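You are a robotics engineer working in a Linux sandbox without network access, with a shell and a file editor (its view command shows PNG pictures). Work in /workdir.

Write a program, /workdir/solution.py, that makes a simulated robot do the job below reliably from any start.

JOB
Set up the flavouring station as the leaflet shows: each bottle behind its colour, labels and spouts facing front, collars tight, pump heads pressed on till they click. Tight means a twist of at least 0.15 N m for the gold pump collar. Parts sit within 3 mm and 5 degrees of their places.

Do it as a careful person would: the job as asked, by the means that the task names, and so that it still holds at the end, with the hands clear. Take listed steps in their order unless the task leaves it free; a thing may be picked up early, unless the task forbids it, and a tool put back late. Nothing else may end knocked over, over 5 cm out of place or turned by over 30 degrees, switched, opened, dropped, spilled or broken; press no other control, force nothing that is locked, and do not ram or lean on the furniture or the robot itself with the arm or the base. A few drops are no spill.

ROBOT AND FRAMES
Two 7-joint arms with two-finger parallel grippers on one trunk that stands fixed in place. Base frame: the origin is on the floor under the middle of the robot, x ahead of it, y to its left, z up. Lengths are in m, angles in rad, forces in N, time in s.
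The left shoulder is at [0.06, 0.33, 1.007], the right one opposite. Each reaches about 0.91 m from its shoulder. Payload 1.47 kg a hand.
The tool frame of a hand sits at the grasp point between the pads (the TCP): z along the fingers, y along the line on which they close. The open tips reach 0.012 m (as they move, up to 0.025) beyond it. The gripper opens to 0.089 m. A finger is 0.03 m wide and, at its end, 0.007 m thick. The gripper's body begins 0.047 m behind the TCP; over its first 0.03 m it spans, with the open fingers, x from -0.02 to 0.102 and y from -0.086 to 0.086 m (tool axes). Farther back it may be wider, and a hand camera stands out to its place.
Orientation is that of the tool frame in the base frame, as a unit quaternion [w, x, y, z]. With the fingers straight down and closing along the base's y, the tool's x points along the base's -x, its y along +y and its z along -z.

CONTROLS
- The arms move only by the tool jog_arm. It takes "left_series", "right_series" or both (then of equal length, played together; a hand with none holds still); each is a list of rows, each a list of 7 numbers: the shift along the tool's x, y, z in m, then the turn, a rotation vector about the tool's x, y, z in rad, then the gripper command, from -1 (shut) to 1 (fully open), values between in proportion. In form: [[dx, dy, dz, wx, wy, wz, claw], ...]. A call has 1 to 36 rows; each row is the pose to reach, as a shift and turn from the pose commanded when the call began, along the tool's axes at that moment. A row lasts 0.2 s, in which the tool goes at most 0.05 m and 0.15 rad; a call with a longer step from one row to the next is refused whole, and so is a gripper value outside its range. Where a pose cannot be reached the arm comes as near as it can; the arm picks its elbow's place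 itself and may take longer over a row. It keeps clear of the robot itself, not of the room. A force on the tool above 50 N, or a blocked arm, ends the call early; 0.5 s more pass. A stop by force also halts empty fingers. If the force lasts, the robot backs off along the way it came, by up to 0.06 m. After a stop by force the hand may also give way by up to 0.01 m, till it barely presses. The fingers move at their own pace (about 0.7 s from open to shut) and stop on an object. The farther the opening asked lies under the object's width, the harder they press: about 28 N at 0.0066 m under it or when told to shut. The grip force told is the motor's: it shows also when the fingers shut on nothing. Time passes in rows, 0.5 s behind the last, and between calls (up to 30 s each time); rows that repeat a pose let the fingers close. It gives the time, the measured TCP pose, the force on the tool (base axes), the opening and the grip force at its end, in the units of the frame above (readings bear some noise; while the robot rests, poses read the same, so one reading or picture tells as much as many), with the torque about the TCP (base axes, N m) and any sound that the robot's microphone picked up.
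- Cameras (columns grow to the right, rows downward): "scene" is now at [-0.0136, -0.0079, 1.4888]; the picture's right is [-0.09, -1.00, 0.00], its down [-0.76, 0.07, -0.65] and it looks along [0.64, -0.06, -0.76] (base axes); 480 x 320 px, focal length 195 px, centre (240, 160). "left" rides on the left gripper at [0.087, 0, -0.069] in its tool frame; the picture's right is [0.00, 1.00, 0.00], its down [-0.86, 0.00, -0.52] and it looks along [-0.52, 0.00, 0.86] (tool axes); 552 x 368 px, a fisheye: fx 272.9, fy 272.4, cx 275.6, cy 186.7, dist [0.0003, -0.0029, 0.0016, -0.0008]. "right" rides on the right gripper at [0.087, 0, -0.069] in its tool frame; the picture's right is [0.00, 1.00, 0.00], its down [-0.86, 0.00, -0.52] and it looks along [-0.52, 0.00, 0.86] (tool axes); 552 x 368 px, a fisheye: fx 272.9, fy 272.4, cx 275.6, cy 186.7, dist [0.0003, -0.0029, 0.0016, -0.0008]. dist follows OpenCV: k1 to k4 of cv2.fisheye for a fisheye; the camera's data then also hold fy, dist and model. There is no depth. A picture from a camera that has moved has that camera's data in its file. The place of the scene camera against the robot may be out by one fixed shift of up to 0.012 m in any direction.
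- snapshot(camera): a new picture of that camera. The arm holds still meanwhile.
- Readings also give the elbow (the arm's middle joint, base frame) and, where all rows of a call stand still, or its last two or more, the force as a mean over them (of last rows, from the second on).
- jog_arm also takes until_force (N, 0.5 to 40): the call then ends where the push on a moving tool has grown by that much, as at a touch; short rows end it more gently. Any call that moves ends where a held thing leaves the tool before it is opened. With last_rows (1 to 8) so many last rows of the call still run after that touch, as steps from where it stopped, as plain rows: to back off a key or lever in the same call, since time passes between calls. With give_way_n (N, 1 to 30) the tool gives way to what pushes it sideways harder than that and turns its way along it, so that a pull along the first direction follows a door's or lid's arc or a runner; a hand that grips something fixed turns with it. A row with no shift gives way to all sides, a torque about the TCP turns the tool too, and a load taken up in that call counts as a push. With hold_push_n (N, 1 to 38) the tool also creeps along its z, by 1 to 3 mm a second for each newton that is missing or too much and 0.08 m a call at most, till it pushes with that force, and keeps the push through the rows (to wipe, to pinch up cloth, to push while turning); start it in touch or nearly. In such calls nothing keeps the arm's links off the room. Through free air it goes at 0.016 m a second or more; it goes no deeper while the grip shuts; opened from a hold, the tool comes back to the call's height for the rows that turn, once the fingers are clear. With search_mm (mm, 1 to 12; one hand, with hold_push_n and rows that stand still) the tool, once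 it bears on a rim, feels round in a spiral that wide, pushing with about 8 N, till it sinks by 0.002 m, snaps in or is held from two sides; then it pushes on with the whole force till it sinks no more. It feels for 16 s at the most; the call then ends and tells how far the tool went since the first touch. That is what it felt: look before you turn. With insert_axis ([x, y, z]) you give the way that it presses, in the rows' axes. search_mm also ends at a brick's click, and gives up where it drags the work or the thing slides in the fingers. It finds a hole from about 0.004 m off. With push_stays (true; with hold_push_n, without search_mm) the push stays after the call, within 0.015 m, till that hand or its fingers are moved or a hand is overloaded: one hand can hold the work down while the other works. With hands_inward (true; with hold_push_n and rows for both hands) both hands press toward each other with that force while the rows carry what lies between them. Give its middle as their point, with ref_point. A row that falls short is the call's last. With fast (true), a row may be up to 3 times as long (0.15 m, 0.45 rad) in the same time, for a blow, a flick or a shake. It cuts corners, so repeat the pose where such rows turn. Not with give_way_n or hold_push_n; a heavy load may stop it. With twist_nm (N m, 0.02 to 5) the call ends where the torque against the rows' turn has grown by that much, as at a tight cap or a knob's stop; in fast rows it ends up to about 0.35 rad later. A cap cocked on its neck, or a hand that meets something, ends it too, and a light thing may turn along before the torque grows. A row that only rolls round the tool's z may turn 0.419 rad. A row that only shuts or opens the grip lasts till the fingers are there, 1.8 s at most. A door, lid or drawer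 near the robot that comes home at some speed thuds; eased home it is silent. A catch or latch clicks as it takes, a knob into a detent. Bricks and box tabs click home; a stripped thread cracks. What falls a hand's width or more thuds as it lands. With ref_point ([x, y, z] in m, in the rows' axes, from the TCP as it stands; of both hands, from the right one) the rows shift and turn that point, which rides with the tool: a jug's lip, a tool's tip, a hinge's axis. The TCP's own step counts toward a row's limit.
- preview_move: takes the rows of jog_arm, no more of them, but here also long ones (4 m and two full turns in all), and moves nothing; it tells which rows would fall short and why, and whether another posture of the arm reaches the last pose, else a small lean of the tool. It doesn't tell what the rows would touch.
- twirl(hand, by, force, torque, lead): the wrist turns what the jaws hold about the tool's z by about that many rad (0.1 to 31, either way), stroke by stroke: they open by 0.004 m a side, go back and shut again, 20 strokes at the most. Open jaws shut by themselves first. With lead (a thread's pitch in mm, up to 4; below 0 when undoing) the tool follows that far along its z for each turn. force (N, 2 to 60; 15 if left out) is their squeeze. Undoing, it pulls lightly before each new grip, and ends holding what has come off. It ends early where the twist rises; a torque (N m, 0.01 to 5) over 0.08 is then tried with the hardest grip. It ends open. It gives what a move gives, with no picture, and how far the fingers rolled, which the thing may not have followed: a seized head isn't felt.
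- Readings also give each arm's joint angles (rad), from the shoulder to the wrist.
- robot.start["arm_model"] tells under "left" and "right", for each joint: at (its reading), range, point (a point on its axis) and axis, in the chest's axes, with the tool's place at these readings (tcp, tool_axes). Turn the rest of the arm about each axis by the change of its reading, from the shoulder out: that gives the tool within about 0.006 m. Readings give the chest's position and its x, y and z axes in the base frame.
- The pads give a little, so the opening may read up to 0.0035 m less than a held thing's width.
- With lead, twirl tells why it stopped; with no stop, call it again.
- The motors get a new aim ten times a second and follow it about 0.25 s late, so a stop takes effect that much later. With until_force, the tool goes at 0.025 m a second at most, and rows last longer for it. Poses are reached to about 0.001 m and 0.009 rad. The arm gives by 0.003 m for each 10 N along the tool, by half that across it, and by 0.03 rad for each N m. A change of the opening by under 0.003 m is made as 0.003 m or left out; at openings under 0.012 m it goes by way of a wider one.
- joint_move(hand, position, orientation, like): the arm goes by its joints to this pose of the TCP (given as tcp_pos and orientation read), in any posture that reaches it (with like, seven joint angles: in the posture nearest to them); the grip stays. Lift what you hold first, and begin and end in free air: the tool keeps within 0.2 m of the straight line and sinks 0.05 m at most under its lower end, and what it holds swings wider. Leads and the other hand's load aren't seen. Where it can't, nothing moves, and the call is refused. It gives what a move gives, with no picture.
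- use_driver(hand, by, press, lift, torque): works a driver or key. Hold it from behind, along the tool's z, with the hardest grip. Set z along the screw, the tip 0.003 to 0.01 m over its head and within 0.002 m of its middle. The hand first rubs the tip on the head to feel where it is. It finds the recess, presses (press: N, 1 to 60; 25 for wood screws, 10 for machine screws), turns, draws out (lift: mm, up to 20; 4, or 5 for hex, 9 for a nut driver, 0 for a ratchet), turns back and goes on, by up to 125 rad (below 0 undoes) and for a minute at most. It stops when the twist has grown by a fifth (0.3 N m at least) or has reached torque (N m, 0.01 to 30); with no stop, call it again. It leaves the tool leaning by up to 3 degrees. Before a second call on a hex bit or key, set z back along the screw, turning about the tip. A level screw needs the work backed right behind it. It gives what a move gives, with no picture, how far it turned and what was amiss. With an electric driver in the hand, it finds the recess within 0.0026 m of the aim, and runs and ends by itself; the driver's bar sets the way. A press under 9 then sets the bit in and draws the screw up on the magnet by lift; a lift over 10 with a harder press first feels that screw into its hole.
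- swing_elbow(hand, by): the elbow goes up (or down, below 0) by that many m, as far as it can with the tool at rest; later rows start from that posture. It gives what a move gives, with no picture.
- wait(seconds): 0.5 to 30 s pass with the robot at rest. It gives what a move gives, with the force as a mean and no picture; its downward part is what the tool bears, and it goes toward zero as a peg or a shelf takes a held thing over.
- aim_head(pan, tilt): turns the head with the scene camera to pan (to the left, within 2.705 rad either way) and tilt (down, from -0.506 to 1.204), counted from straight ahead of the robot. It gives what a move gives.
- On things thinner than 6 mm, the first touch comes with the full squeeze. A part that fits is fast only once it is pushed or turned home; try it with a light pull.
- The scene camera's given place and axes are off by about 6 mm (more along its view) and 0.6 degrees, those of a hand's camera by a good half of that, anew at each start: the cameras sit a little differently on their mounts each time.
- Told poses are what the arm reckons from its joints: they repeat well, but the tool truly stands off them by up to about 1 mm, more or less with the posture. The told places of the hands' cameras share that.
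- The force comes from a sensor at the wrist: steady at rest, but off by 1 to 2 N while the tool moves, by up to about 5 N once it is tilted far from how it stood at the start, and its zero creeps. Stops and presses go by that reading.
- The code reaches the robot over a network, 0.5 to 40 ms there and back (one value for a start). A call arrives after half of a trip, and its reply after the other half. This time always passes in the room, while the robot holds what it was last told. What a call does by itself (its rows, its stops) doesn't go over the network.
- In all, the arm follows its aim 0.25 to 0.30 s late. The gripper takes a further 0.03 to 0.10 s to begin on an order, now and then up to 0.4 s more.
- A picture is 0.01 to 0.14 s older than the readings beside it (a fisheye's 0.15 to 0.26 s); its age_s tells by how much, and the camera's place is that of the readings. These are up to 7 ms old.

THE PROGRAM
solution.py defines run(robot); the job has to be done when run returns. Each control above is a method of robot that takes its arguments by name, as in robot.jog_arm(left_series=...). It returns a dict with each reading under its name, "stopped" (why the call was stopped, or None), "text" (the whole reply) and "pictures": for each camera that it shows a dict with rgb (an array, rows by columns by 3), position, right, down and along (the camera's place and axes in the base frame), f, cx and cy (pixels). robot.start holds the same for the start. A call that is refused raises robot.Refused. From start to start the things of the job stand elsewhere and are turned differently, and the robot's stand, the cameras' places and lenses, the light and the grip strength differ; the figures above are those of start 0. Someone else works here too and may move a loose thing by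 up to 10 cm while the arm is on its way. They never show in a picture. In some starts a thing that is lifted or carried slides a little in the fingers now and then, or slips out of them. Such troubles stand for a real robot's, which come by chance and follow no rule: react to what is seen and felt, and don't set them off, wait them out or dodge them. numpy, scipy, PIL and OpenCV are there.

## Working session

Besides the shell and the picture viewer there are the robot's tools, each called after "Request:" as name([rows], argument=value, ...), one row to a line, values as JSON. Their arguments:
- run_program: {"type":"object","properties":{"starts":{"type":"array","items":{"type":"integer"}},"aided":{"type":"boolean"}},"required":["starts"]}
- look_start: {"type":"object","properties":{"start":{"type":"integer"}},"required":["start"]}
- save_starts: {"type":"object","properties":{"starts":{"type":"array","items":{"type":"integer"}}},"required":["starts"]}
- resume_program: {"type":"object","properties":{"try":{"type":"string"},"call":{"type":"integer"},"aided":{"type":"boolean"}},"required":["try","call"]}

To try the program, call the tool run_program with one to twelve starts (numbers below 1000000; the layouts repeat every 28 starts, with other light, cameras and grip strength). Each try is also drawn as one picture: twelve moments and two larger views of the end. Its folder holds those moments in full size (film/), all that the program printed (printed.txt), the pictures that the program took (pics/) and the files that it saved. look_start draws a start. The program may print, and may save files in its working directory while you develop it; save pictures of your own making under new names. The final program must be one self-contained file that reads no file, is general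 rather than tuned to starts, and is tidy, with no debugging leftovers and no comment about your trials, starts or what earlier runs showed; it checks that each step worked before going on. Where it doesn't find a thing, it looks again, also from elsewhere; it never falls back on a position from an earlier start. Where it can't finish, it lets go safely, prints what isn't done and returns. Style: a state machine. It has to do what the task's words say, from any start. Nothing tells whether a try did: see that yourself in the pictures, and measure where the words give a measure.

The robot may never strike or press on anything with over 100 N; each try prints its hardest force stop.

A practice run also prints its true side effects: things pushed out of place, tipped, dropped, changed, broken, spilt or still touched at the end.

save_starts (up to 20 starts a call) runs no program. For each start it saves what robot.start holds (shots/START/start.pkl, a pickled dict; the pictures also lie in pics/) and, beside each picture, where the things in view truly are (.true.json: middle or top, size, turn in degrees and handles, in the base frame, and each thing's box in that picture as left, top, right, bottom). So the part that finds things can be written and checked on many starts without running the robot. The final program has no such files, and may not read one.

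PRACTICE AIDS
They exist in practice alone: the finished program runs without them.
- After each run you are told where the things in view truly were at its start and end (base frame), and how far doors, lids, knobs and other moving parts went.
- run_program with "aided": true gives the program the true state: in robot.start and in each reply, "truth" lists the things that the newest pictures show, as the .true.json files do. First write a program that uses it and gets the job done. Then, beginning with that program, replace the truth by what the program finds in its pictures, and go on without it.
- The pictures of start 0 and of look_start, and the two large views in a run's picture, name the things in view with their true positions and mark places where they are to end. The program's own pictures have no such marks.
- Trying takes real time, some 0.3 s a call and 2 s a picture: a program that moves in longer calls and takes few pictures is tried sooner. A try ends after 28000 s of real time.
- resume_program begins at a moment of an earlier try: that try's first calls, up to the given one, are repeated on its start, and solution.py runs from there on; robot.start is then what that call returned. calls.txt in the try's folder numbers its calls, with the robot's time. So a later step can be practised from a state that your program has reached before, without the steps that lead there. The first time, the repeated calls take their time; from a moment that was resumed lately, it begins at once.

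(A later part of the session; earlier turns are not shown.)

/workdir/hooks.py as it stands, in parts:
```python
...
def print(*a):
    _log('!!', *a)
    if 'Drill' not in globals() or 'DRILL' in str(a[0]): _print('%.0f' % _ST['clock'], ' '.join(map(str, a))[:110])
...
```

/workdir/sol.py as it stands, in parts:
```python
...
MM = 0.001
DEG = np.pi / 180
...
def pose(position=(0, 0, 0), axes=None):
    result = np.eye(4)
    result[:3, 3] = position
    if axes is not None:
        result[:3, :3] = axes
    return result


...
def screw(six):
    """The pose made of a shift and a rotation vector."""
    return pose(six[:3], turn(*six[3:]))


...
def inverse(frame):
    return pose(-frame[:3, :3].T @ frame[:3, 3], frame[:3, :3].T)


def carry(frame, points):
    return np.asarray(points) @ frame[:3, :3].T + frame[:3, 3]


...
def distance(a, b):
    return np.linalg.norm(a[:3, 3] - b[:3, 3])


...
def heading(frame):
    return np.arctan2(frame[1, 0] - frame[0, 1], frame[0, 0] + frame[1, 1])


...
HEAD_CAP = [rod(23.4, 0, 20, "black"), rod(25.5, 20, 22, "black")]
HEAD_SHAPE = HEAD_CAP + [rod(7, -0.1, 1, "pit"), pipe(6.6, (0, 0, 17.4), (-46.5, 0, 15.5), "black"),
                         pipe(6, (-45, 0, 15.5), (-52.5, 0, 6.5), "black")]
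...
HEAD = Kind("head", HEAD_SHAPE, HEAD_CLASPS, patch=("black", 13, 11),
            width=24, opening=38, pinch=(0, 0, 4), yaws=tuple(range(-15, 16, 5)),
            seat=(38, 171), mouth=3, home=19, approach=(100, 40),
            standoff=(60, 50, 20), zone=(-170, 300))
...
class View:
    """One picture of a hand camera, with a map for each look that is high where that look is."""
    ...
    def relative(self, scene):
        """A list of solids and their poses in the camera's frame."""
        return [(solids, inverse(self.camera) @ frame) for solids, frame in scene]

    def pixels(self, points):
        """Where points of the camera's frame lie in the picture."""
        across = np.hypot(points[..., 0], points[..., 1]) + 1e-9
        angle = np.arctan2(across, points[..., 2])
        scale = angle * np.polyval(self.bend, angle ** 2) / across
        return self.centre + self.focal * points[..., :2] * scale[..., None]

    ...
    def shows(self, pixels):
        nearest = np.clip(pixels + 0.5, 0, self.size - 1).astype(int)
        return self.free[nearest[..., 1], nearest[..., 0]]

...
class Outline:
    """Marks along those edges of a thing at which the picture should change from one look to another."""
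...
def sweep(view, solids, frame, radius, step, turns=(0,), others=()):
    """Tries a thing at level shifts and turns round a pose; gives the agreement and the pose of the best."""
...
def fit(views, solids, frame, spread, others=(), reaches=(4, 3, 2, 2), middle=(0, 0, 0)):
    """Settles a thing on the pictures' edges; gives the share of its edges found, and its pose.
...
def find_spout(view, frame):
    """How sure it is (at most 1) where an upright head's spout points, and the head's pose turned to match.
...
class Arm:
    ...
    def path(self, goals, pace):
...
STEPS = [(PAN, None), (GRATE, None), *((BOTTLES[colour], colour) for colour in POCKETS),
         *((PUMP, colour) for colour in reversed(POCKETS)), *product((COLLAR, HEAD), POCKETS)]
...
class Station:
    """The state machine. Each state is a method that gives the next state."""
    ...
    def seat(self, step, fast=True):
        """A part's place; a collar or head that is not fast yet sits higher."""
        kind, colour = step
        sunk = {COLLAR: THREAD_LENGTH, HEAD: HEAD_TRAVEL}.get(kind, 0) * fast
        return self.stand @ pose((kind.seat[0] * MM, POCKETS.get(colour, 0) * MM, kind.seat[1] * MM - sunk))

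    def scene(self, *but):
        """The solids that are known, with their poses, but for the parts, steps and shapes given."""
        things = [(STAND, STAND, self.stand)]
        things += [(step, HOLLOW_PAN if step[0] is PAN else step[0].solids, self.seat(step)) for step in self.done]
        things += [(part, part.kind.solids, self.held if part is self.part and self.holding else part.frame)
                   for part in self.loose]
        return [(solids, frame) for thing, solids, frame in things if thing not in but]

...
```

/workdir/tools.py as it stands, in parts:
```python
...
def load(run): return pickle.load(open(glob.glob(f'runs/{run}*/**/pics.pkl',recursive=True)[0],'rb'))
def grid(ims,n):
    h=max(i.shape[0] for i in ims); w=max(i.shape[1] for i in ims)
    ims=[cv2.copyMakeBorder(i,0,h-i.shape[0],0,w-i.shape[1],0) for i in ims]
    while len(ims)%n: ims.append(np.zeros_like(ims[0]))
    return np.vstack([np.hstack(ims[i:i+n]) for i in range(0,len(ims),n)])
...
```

View /workdir/v/a.png

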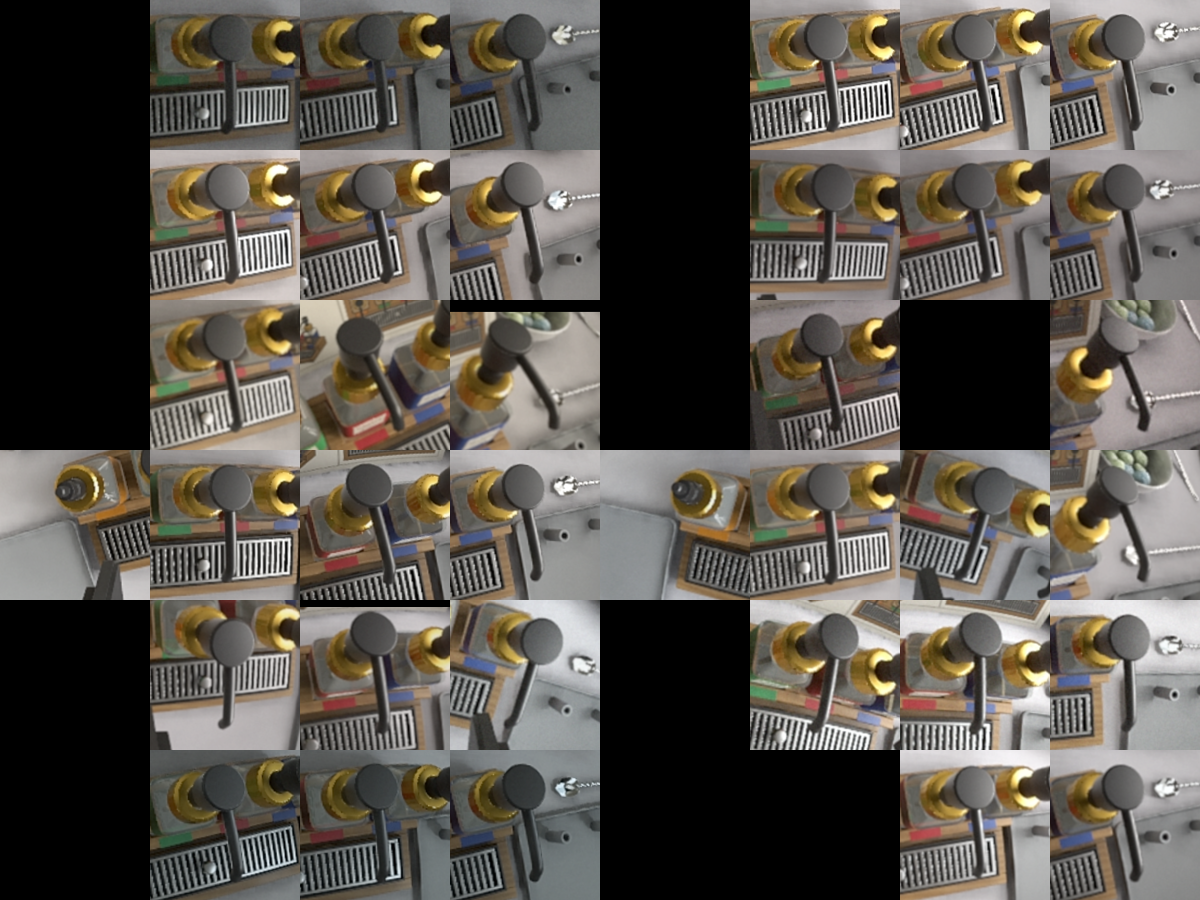

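```bash
cd /workdir && cat > /tmp/d.py <<'EOF'
from dev import *
import json
st=Station.__new__(Station); st.stand=pose((.638,.005,.75)); st.loose=[]; st.part=st.in_hand=None; st.done=list(STEPS)
f='runs/029_start154/pics/1090_left'; p=json.load(open(f+'.json')); p['rgb']=cv2.imread(f+'.png')[:,:,::-1].copy(); M=screw(np.array([.087,0,-.069,0,0,0]))@pose(axes=np.array([[0,1,0],[-.857,0,-.515],[-.515,0,.857]]).T)
v=View(p,M,M,.038); seat=st.seat((HEAD,'orange')); o=st.scene((HEAD,'orange'))
print(distance(v.camera,seat), v.pixels(carry(inverse(v.camera)@seat,np.array([(0,0,.02),(-.05,0,.015)]))))
s,F=sweep(v,HEAD_CAP,seat,12*MM,2*MM,(0,),o); print(s,(F-seat)[:3,3]*1e3)
for G in (F,seat):
  for sp in ((3,3,3,.1,.1,.01),(3,3,.3,.1,.1,.01)):
    sh,H=fit([v],HEAD_CAP,G,sp,o,(6,4,3,2,2)); su,H=find_spout(v,H); print(sh,su,(H-seat)[:3,3]*1e3,heading(H)/DEG)
EOF
PYTHONPATH=. python3 /tmp/d.py
```

```text
Traceback (most recent call last):
  File "/tmp/d.py", line 1, in <module>
    from dev import *
  File "/workdir/dev.py", line 1, in <module>
    from tools import *
  File "/workdir/tools.py", line 1, in <module>
    import json,glob,pickle,numpy as np,cv2
ModuleNotFoundError: No module named 'cv2'
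```

```bash
cd /workdir && cp /tmp/d.py a25.py && python3 a25.py
```

```text
0.16744252745345203 [[272.22 116.11]
 [280.39 204.05]]
0.0 [0. 0. 0.]
0.0 0.8084014140000078 [0. 0. 0.] 2.0
0.0 0.8084014140000078 [0. 0. 0.] 2.0
0.0 0.8084014140000078 [0. 0. 0.] 2.0
0.0 0.8084014140000078 [0. 0. 0.] 2.0
```

```bash
cd /workdir && cat >> a25.py <<'EOF'
L=inverse(v.camera)@seat
for oo in ((),v.relative(o)): print(len(Outline(v,HEAD_CAP,L,oo).points), len(Outline(v,HEAD_SHAPE,L,oo).points))
print(inverse(L)[:3,3], v.shows(v.pixels(carry(L,HEAD_CAP[1].points))).mean())
for dz in (0,.001): print(len(Outline(v,HEAD_CAP,L@pose((0.004,0.003,dz)),v.relative(o)).points))
cv2.imwrite('v/a.png',np.hstack([v.rgb[:,:,::-1],np.dstack([v.free.astype(np.uint8)*255]*3)]))
EOF
python3 a25.py | tail -5
```

```text
0 42
0 20
[-0.01 -0.    0.17] 1.0
5
5
```

View /workdir/v/a.png

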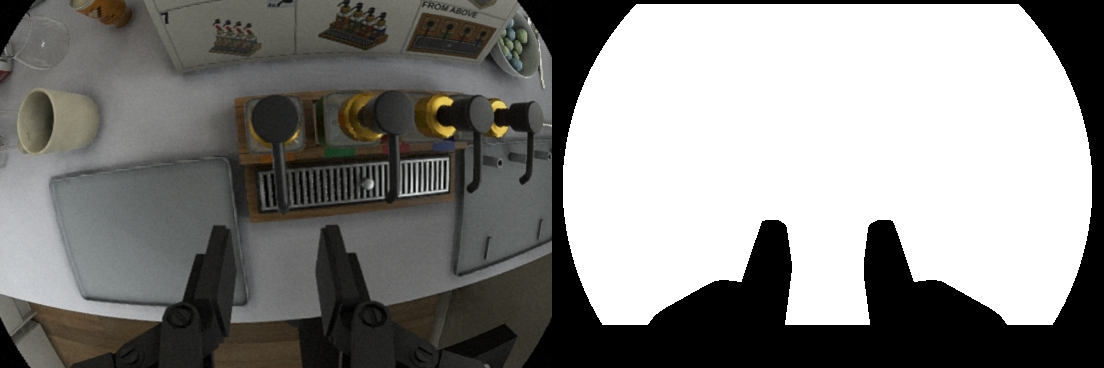

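```bash
cd /workdir && cat >> a25.py <<'EOF'
print('----')
from scipy.spatial.transform import Rotation as R_
M2=pose(M[:3,3],R_.from_matrix(M[:3,:3]).as_matrix()); print('det',np.linalg.det(M[:3,:3]), np.abs(M[:3,:3]@M[:3,:3].T-np.eye(3)).max())
v2=View(p,M2,M2,.038); L2=inverse(v2.camera)@seat
print('orthonormal mount:',len(Outline(v2,HEAD_CAP,L2,v2.relative(o)).points))
sh,H=fit([v2],HEAD_CAP,seat,(3,3,.3,.1,.1,.01),o,(6,4,3,2,2)); su,H=find_spout(v2,H); print(sh,su,(H-seat)[:3,3]*1e3,heading(H)/DEG)
print([len(Outline(v2,HEAD_CAP,L2@pose((dx*MM,dy*MM,0)),v2.relative(o)).points) for dx in range(-30,31,5) for dy in (0,8)])
EOF
python3 a25.py | sed -n '/----/,$p'
```

```text
----
det 0.999674 0.0003260000000000485
orthonormal mount: 24
0.9086459486137707 0.8448985104408785 [-1.63 -1.3   0.28] 5.0400517357271665e-08
[27, 29, 27, 31, 20, 29, 19, 23, 21, 23, 25, 21, 24, 23, 29, 27, 28, 32, 32, 35, 40, 36, 38, 36, 40, 40]
```

```bash
cd /workdir && sed -i 's/@pose(axes=np.array(\[\[0,1,0\],\[-.857,0,-.515\],\[-.515,0,.857\]\]).T)/@pose(axes=unit(np.array([[0,1,0],[-.857,0,-.515],[-.515,0,.857]])).T)/' a24.py && OMP_NUM_THREADS=1 python3 a24.py 029 154:.638:.005:0 155:.69:-.045:0 156:.738:-.045:0 157:.74:.055:0 158:.639:.055:0 159:.74:-.044:-2 160:.69:.005:0 161:.74:-.045:0 162:.64:.005:0 163:.69:.105:0 164:.739:.005:0 165:.64:.005:0
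```

```text
154 | o  -0.5@1090(0.88) | g 2.0 2.5 1.5@1075(0.79) | r 2.0 1.0@1014(0.91) | b -0.5 0.0 1.0 -2.0@973(0.78)
155 | o  0.0@1199(0.91) | g 4.5 2.5 2.0@1157(0.92) | r 2.5 1.5 1.5 0.5@1117(0.91) | b 0.5 0.5 2.0 0.0@1076(0.90)
156 | o  1.0@1339(0.89) | g 2.5 2.5 1.5 1.0@1296(0.72) | r 2.5 1.5@1251(0.77) | b -1.0 -1.5 -2.0@1208(0.82)
157 | o  -1.0@1271(0.93) | g 4.0 3.5 1.5@1233(0.96) | r 1.5 1.5 1.0 -0.0@1193(0.96) | b 0.5 0.5 2.5 -0.0@1153(0.78)
158 | o  -0.5@1343(0.87) | g 2.5 0.5 1.0@1265(0.84) | r  -2.0@1291(0.87) | b 0.5 0.5 1.0 0.5 0.5 0.0@1034(0.85)
159 | o  1.0@1336(0.86) | g 2.5 2.0 1.5@1293(0.79) | r 1.5 1.0 0.0@1248(0.81) | b 1.0 1.0 -0.5@1203(0.94)
160 | o  -0.0@1162(0.87) | g -1.0 1.0 -0.0@1122(0.91) | r 0.5 -0.0@1079(0.91) | b 1.5 1.5 2.0 -0.0@1037(0.84)
161 | o  0.5@1328(0.84) | g 1.5 1.5 0.5 -0.0@1283(0.89) | r 3.0 2.0 1.5@1223(0.80) | b 0.5 0.0 -0.5 -0.5@1179(0.80)
162 | o  3.0@1142(0.74) | g 1.5 1.0@1103(0.90) | r -0.0 -1.0@1064(0.70) | b 1.5 1.5 1.0 1.0@978(0.79)
163 | o  -0.0@1182(0.82) | g -0.5 1.0 0.0@1144(0.75) | r 1.5 0.5@1103(0.80) | b 2.0 2.0 1.5 1.0@1064(0.80)
164 | o  0.0@1350(0.87) | g 1.5 1.0 1.0 0.5 -0.5@1300(0.96) | r 1.0 1.0 1.0 -0.5@1257(0.86) | b -0.5 -0.5 1.5 -1.0@1212(0.74)
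165 | o  0.0@1192(0.90) | g 2.5 1.0@1155(0.83) | r 0.5 1.0@1115(0.82) | b 1.0 1.5 -1.0@1076(0.86)
```

View /workdir/v/a.png

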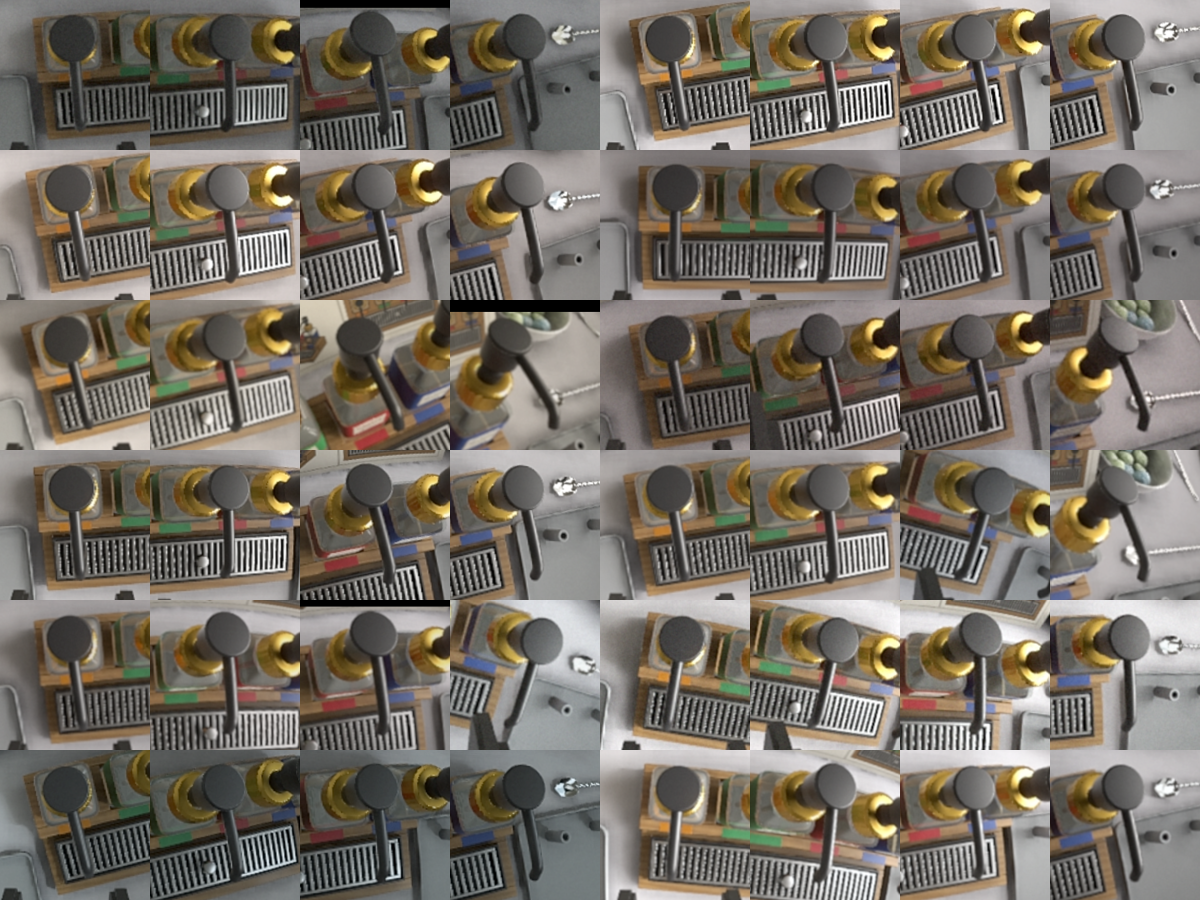

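```bash
cd /workdir && python3 - <<'EOF'
import cv2,glob,os
from tools import *
def L(s,lo,hi):
    F=sorted(glob.glob(f'runs/029_start{s}/pics/*.png'),key=lambda f:int(os.path.basename(f).split('_')[0]))
    out=[]
    for f in F:
        n=int(os.path.basename(f).split('_')[0])
        if lo<=n<=hi:
            im=cv2.resize(cv2.imread(f),(276,184),interpolation=cv2.INTER_AREA); im=(255*(im/255.)**.75).astype('uint8'); cv2.putText(im,f'{s}/{n}',(5,175),0,.5,(0,255,255),1); out.append(im)
    return out
A=L(158,1040,1260); B=L(162,985,1066); print(len(A),len(B))
cv2.imwrite('v/a.png',grid((A+B)[:42],6))
EOF
```

```text
25 12
```

View /workdir/v/a.png

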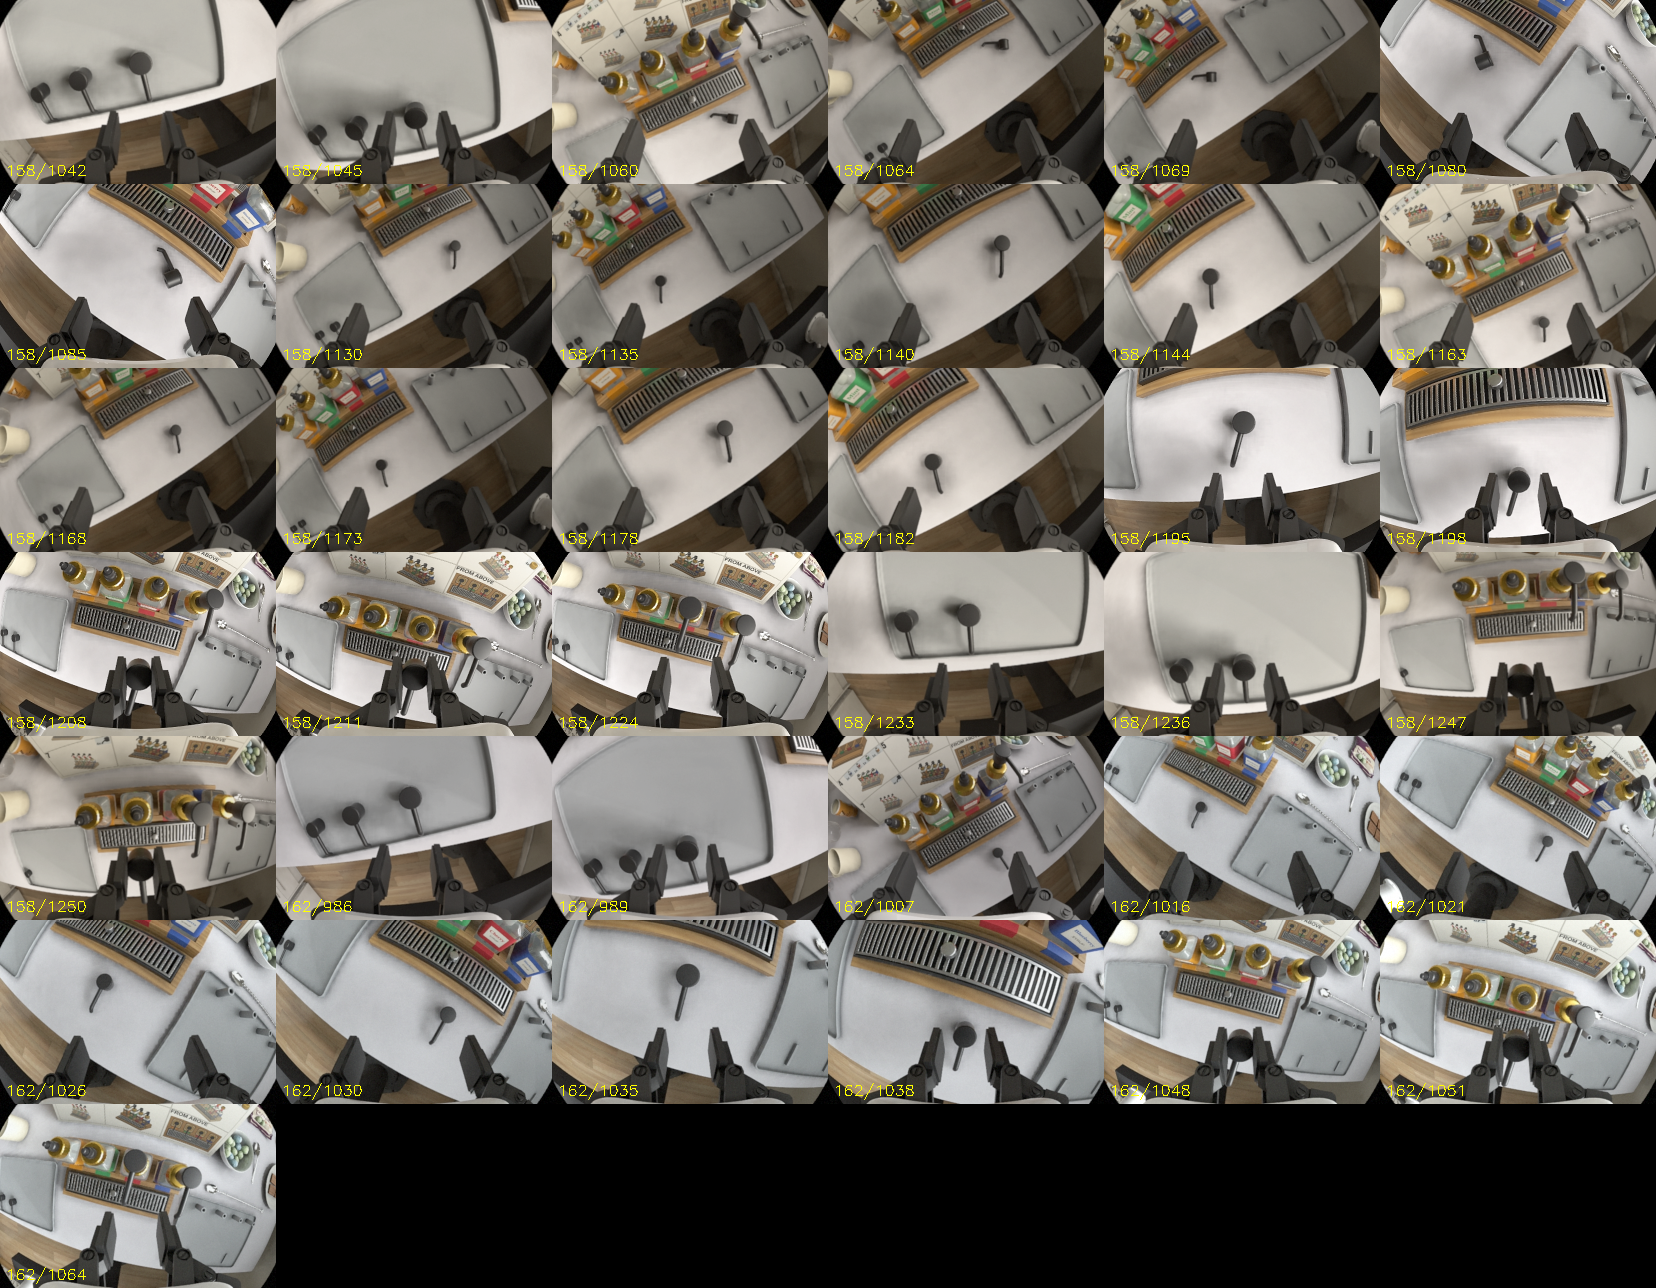

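```bash
cd /workdir && cmp solution.py runs/029_start165/solution.py && echo "same file as run" && grep -c -E 'truth|pickle|_log|open\(' solution.py; cat runs/029_start1*/printed.txt | cut -c1-70 | sort | uniq -c; python3 - <<'EOF'
import cv2,glob,os
from tools import *
F=sorted(glob.glob('runs/029_start158/pics/*.png'),key=lambda f:int(os.path.basename(f).split('_')[0])); out=[]
for f in F:
    n=int(os.path.basename(f).split('_')[0])
    if n>=1265:
        im=cv2.resize(cv2.imread(f),(276,184),interpolation=cv2.INTER_AREA); im=(255*(im/255.)**.75).astype('uint8'); cv2.putText(im,str(n),(5,175),0,.5,(0,255,255),1); out.append(im)
cv2.imwrite('v/a.png',grid(out,5))
EOF
```

```text
same file as run
0
      3 bring: the left hand was stopped: stopped (left hand): the held thing 
      3 close_in: the drip pan has been moved
      1 close_in: the green bottle has been moved
      1 locate: the head is not where it was
      1 pick_up: the left hand was stopped: stopped (left hand): the held thin
```

View /workdir/v/a.png

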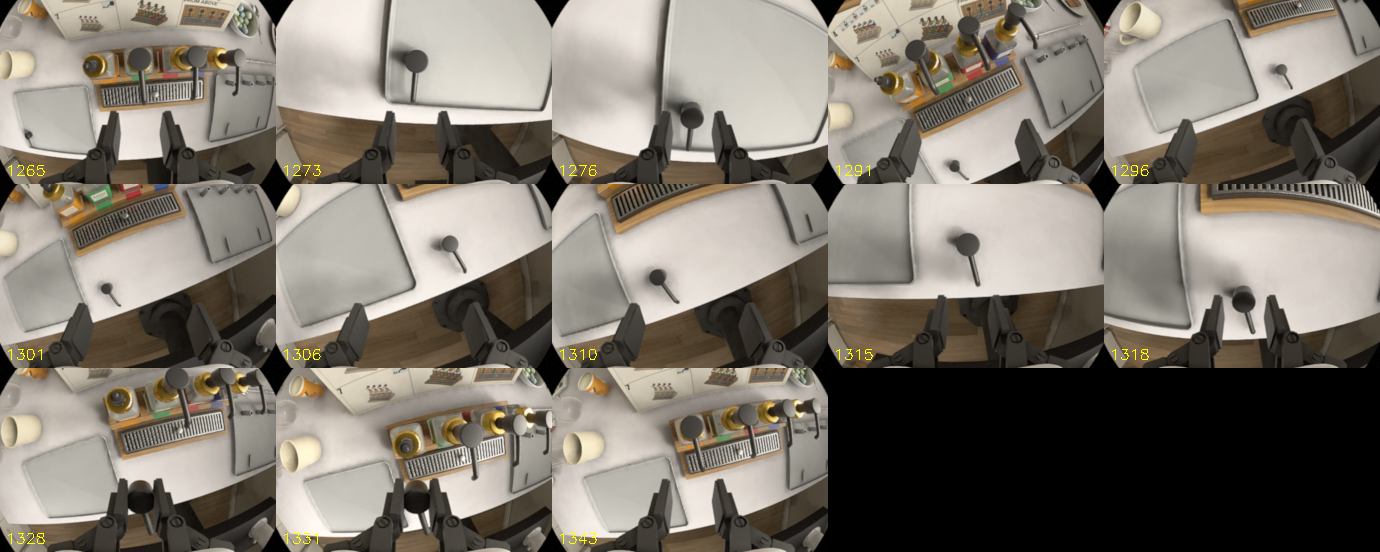

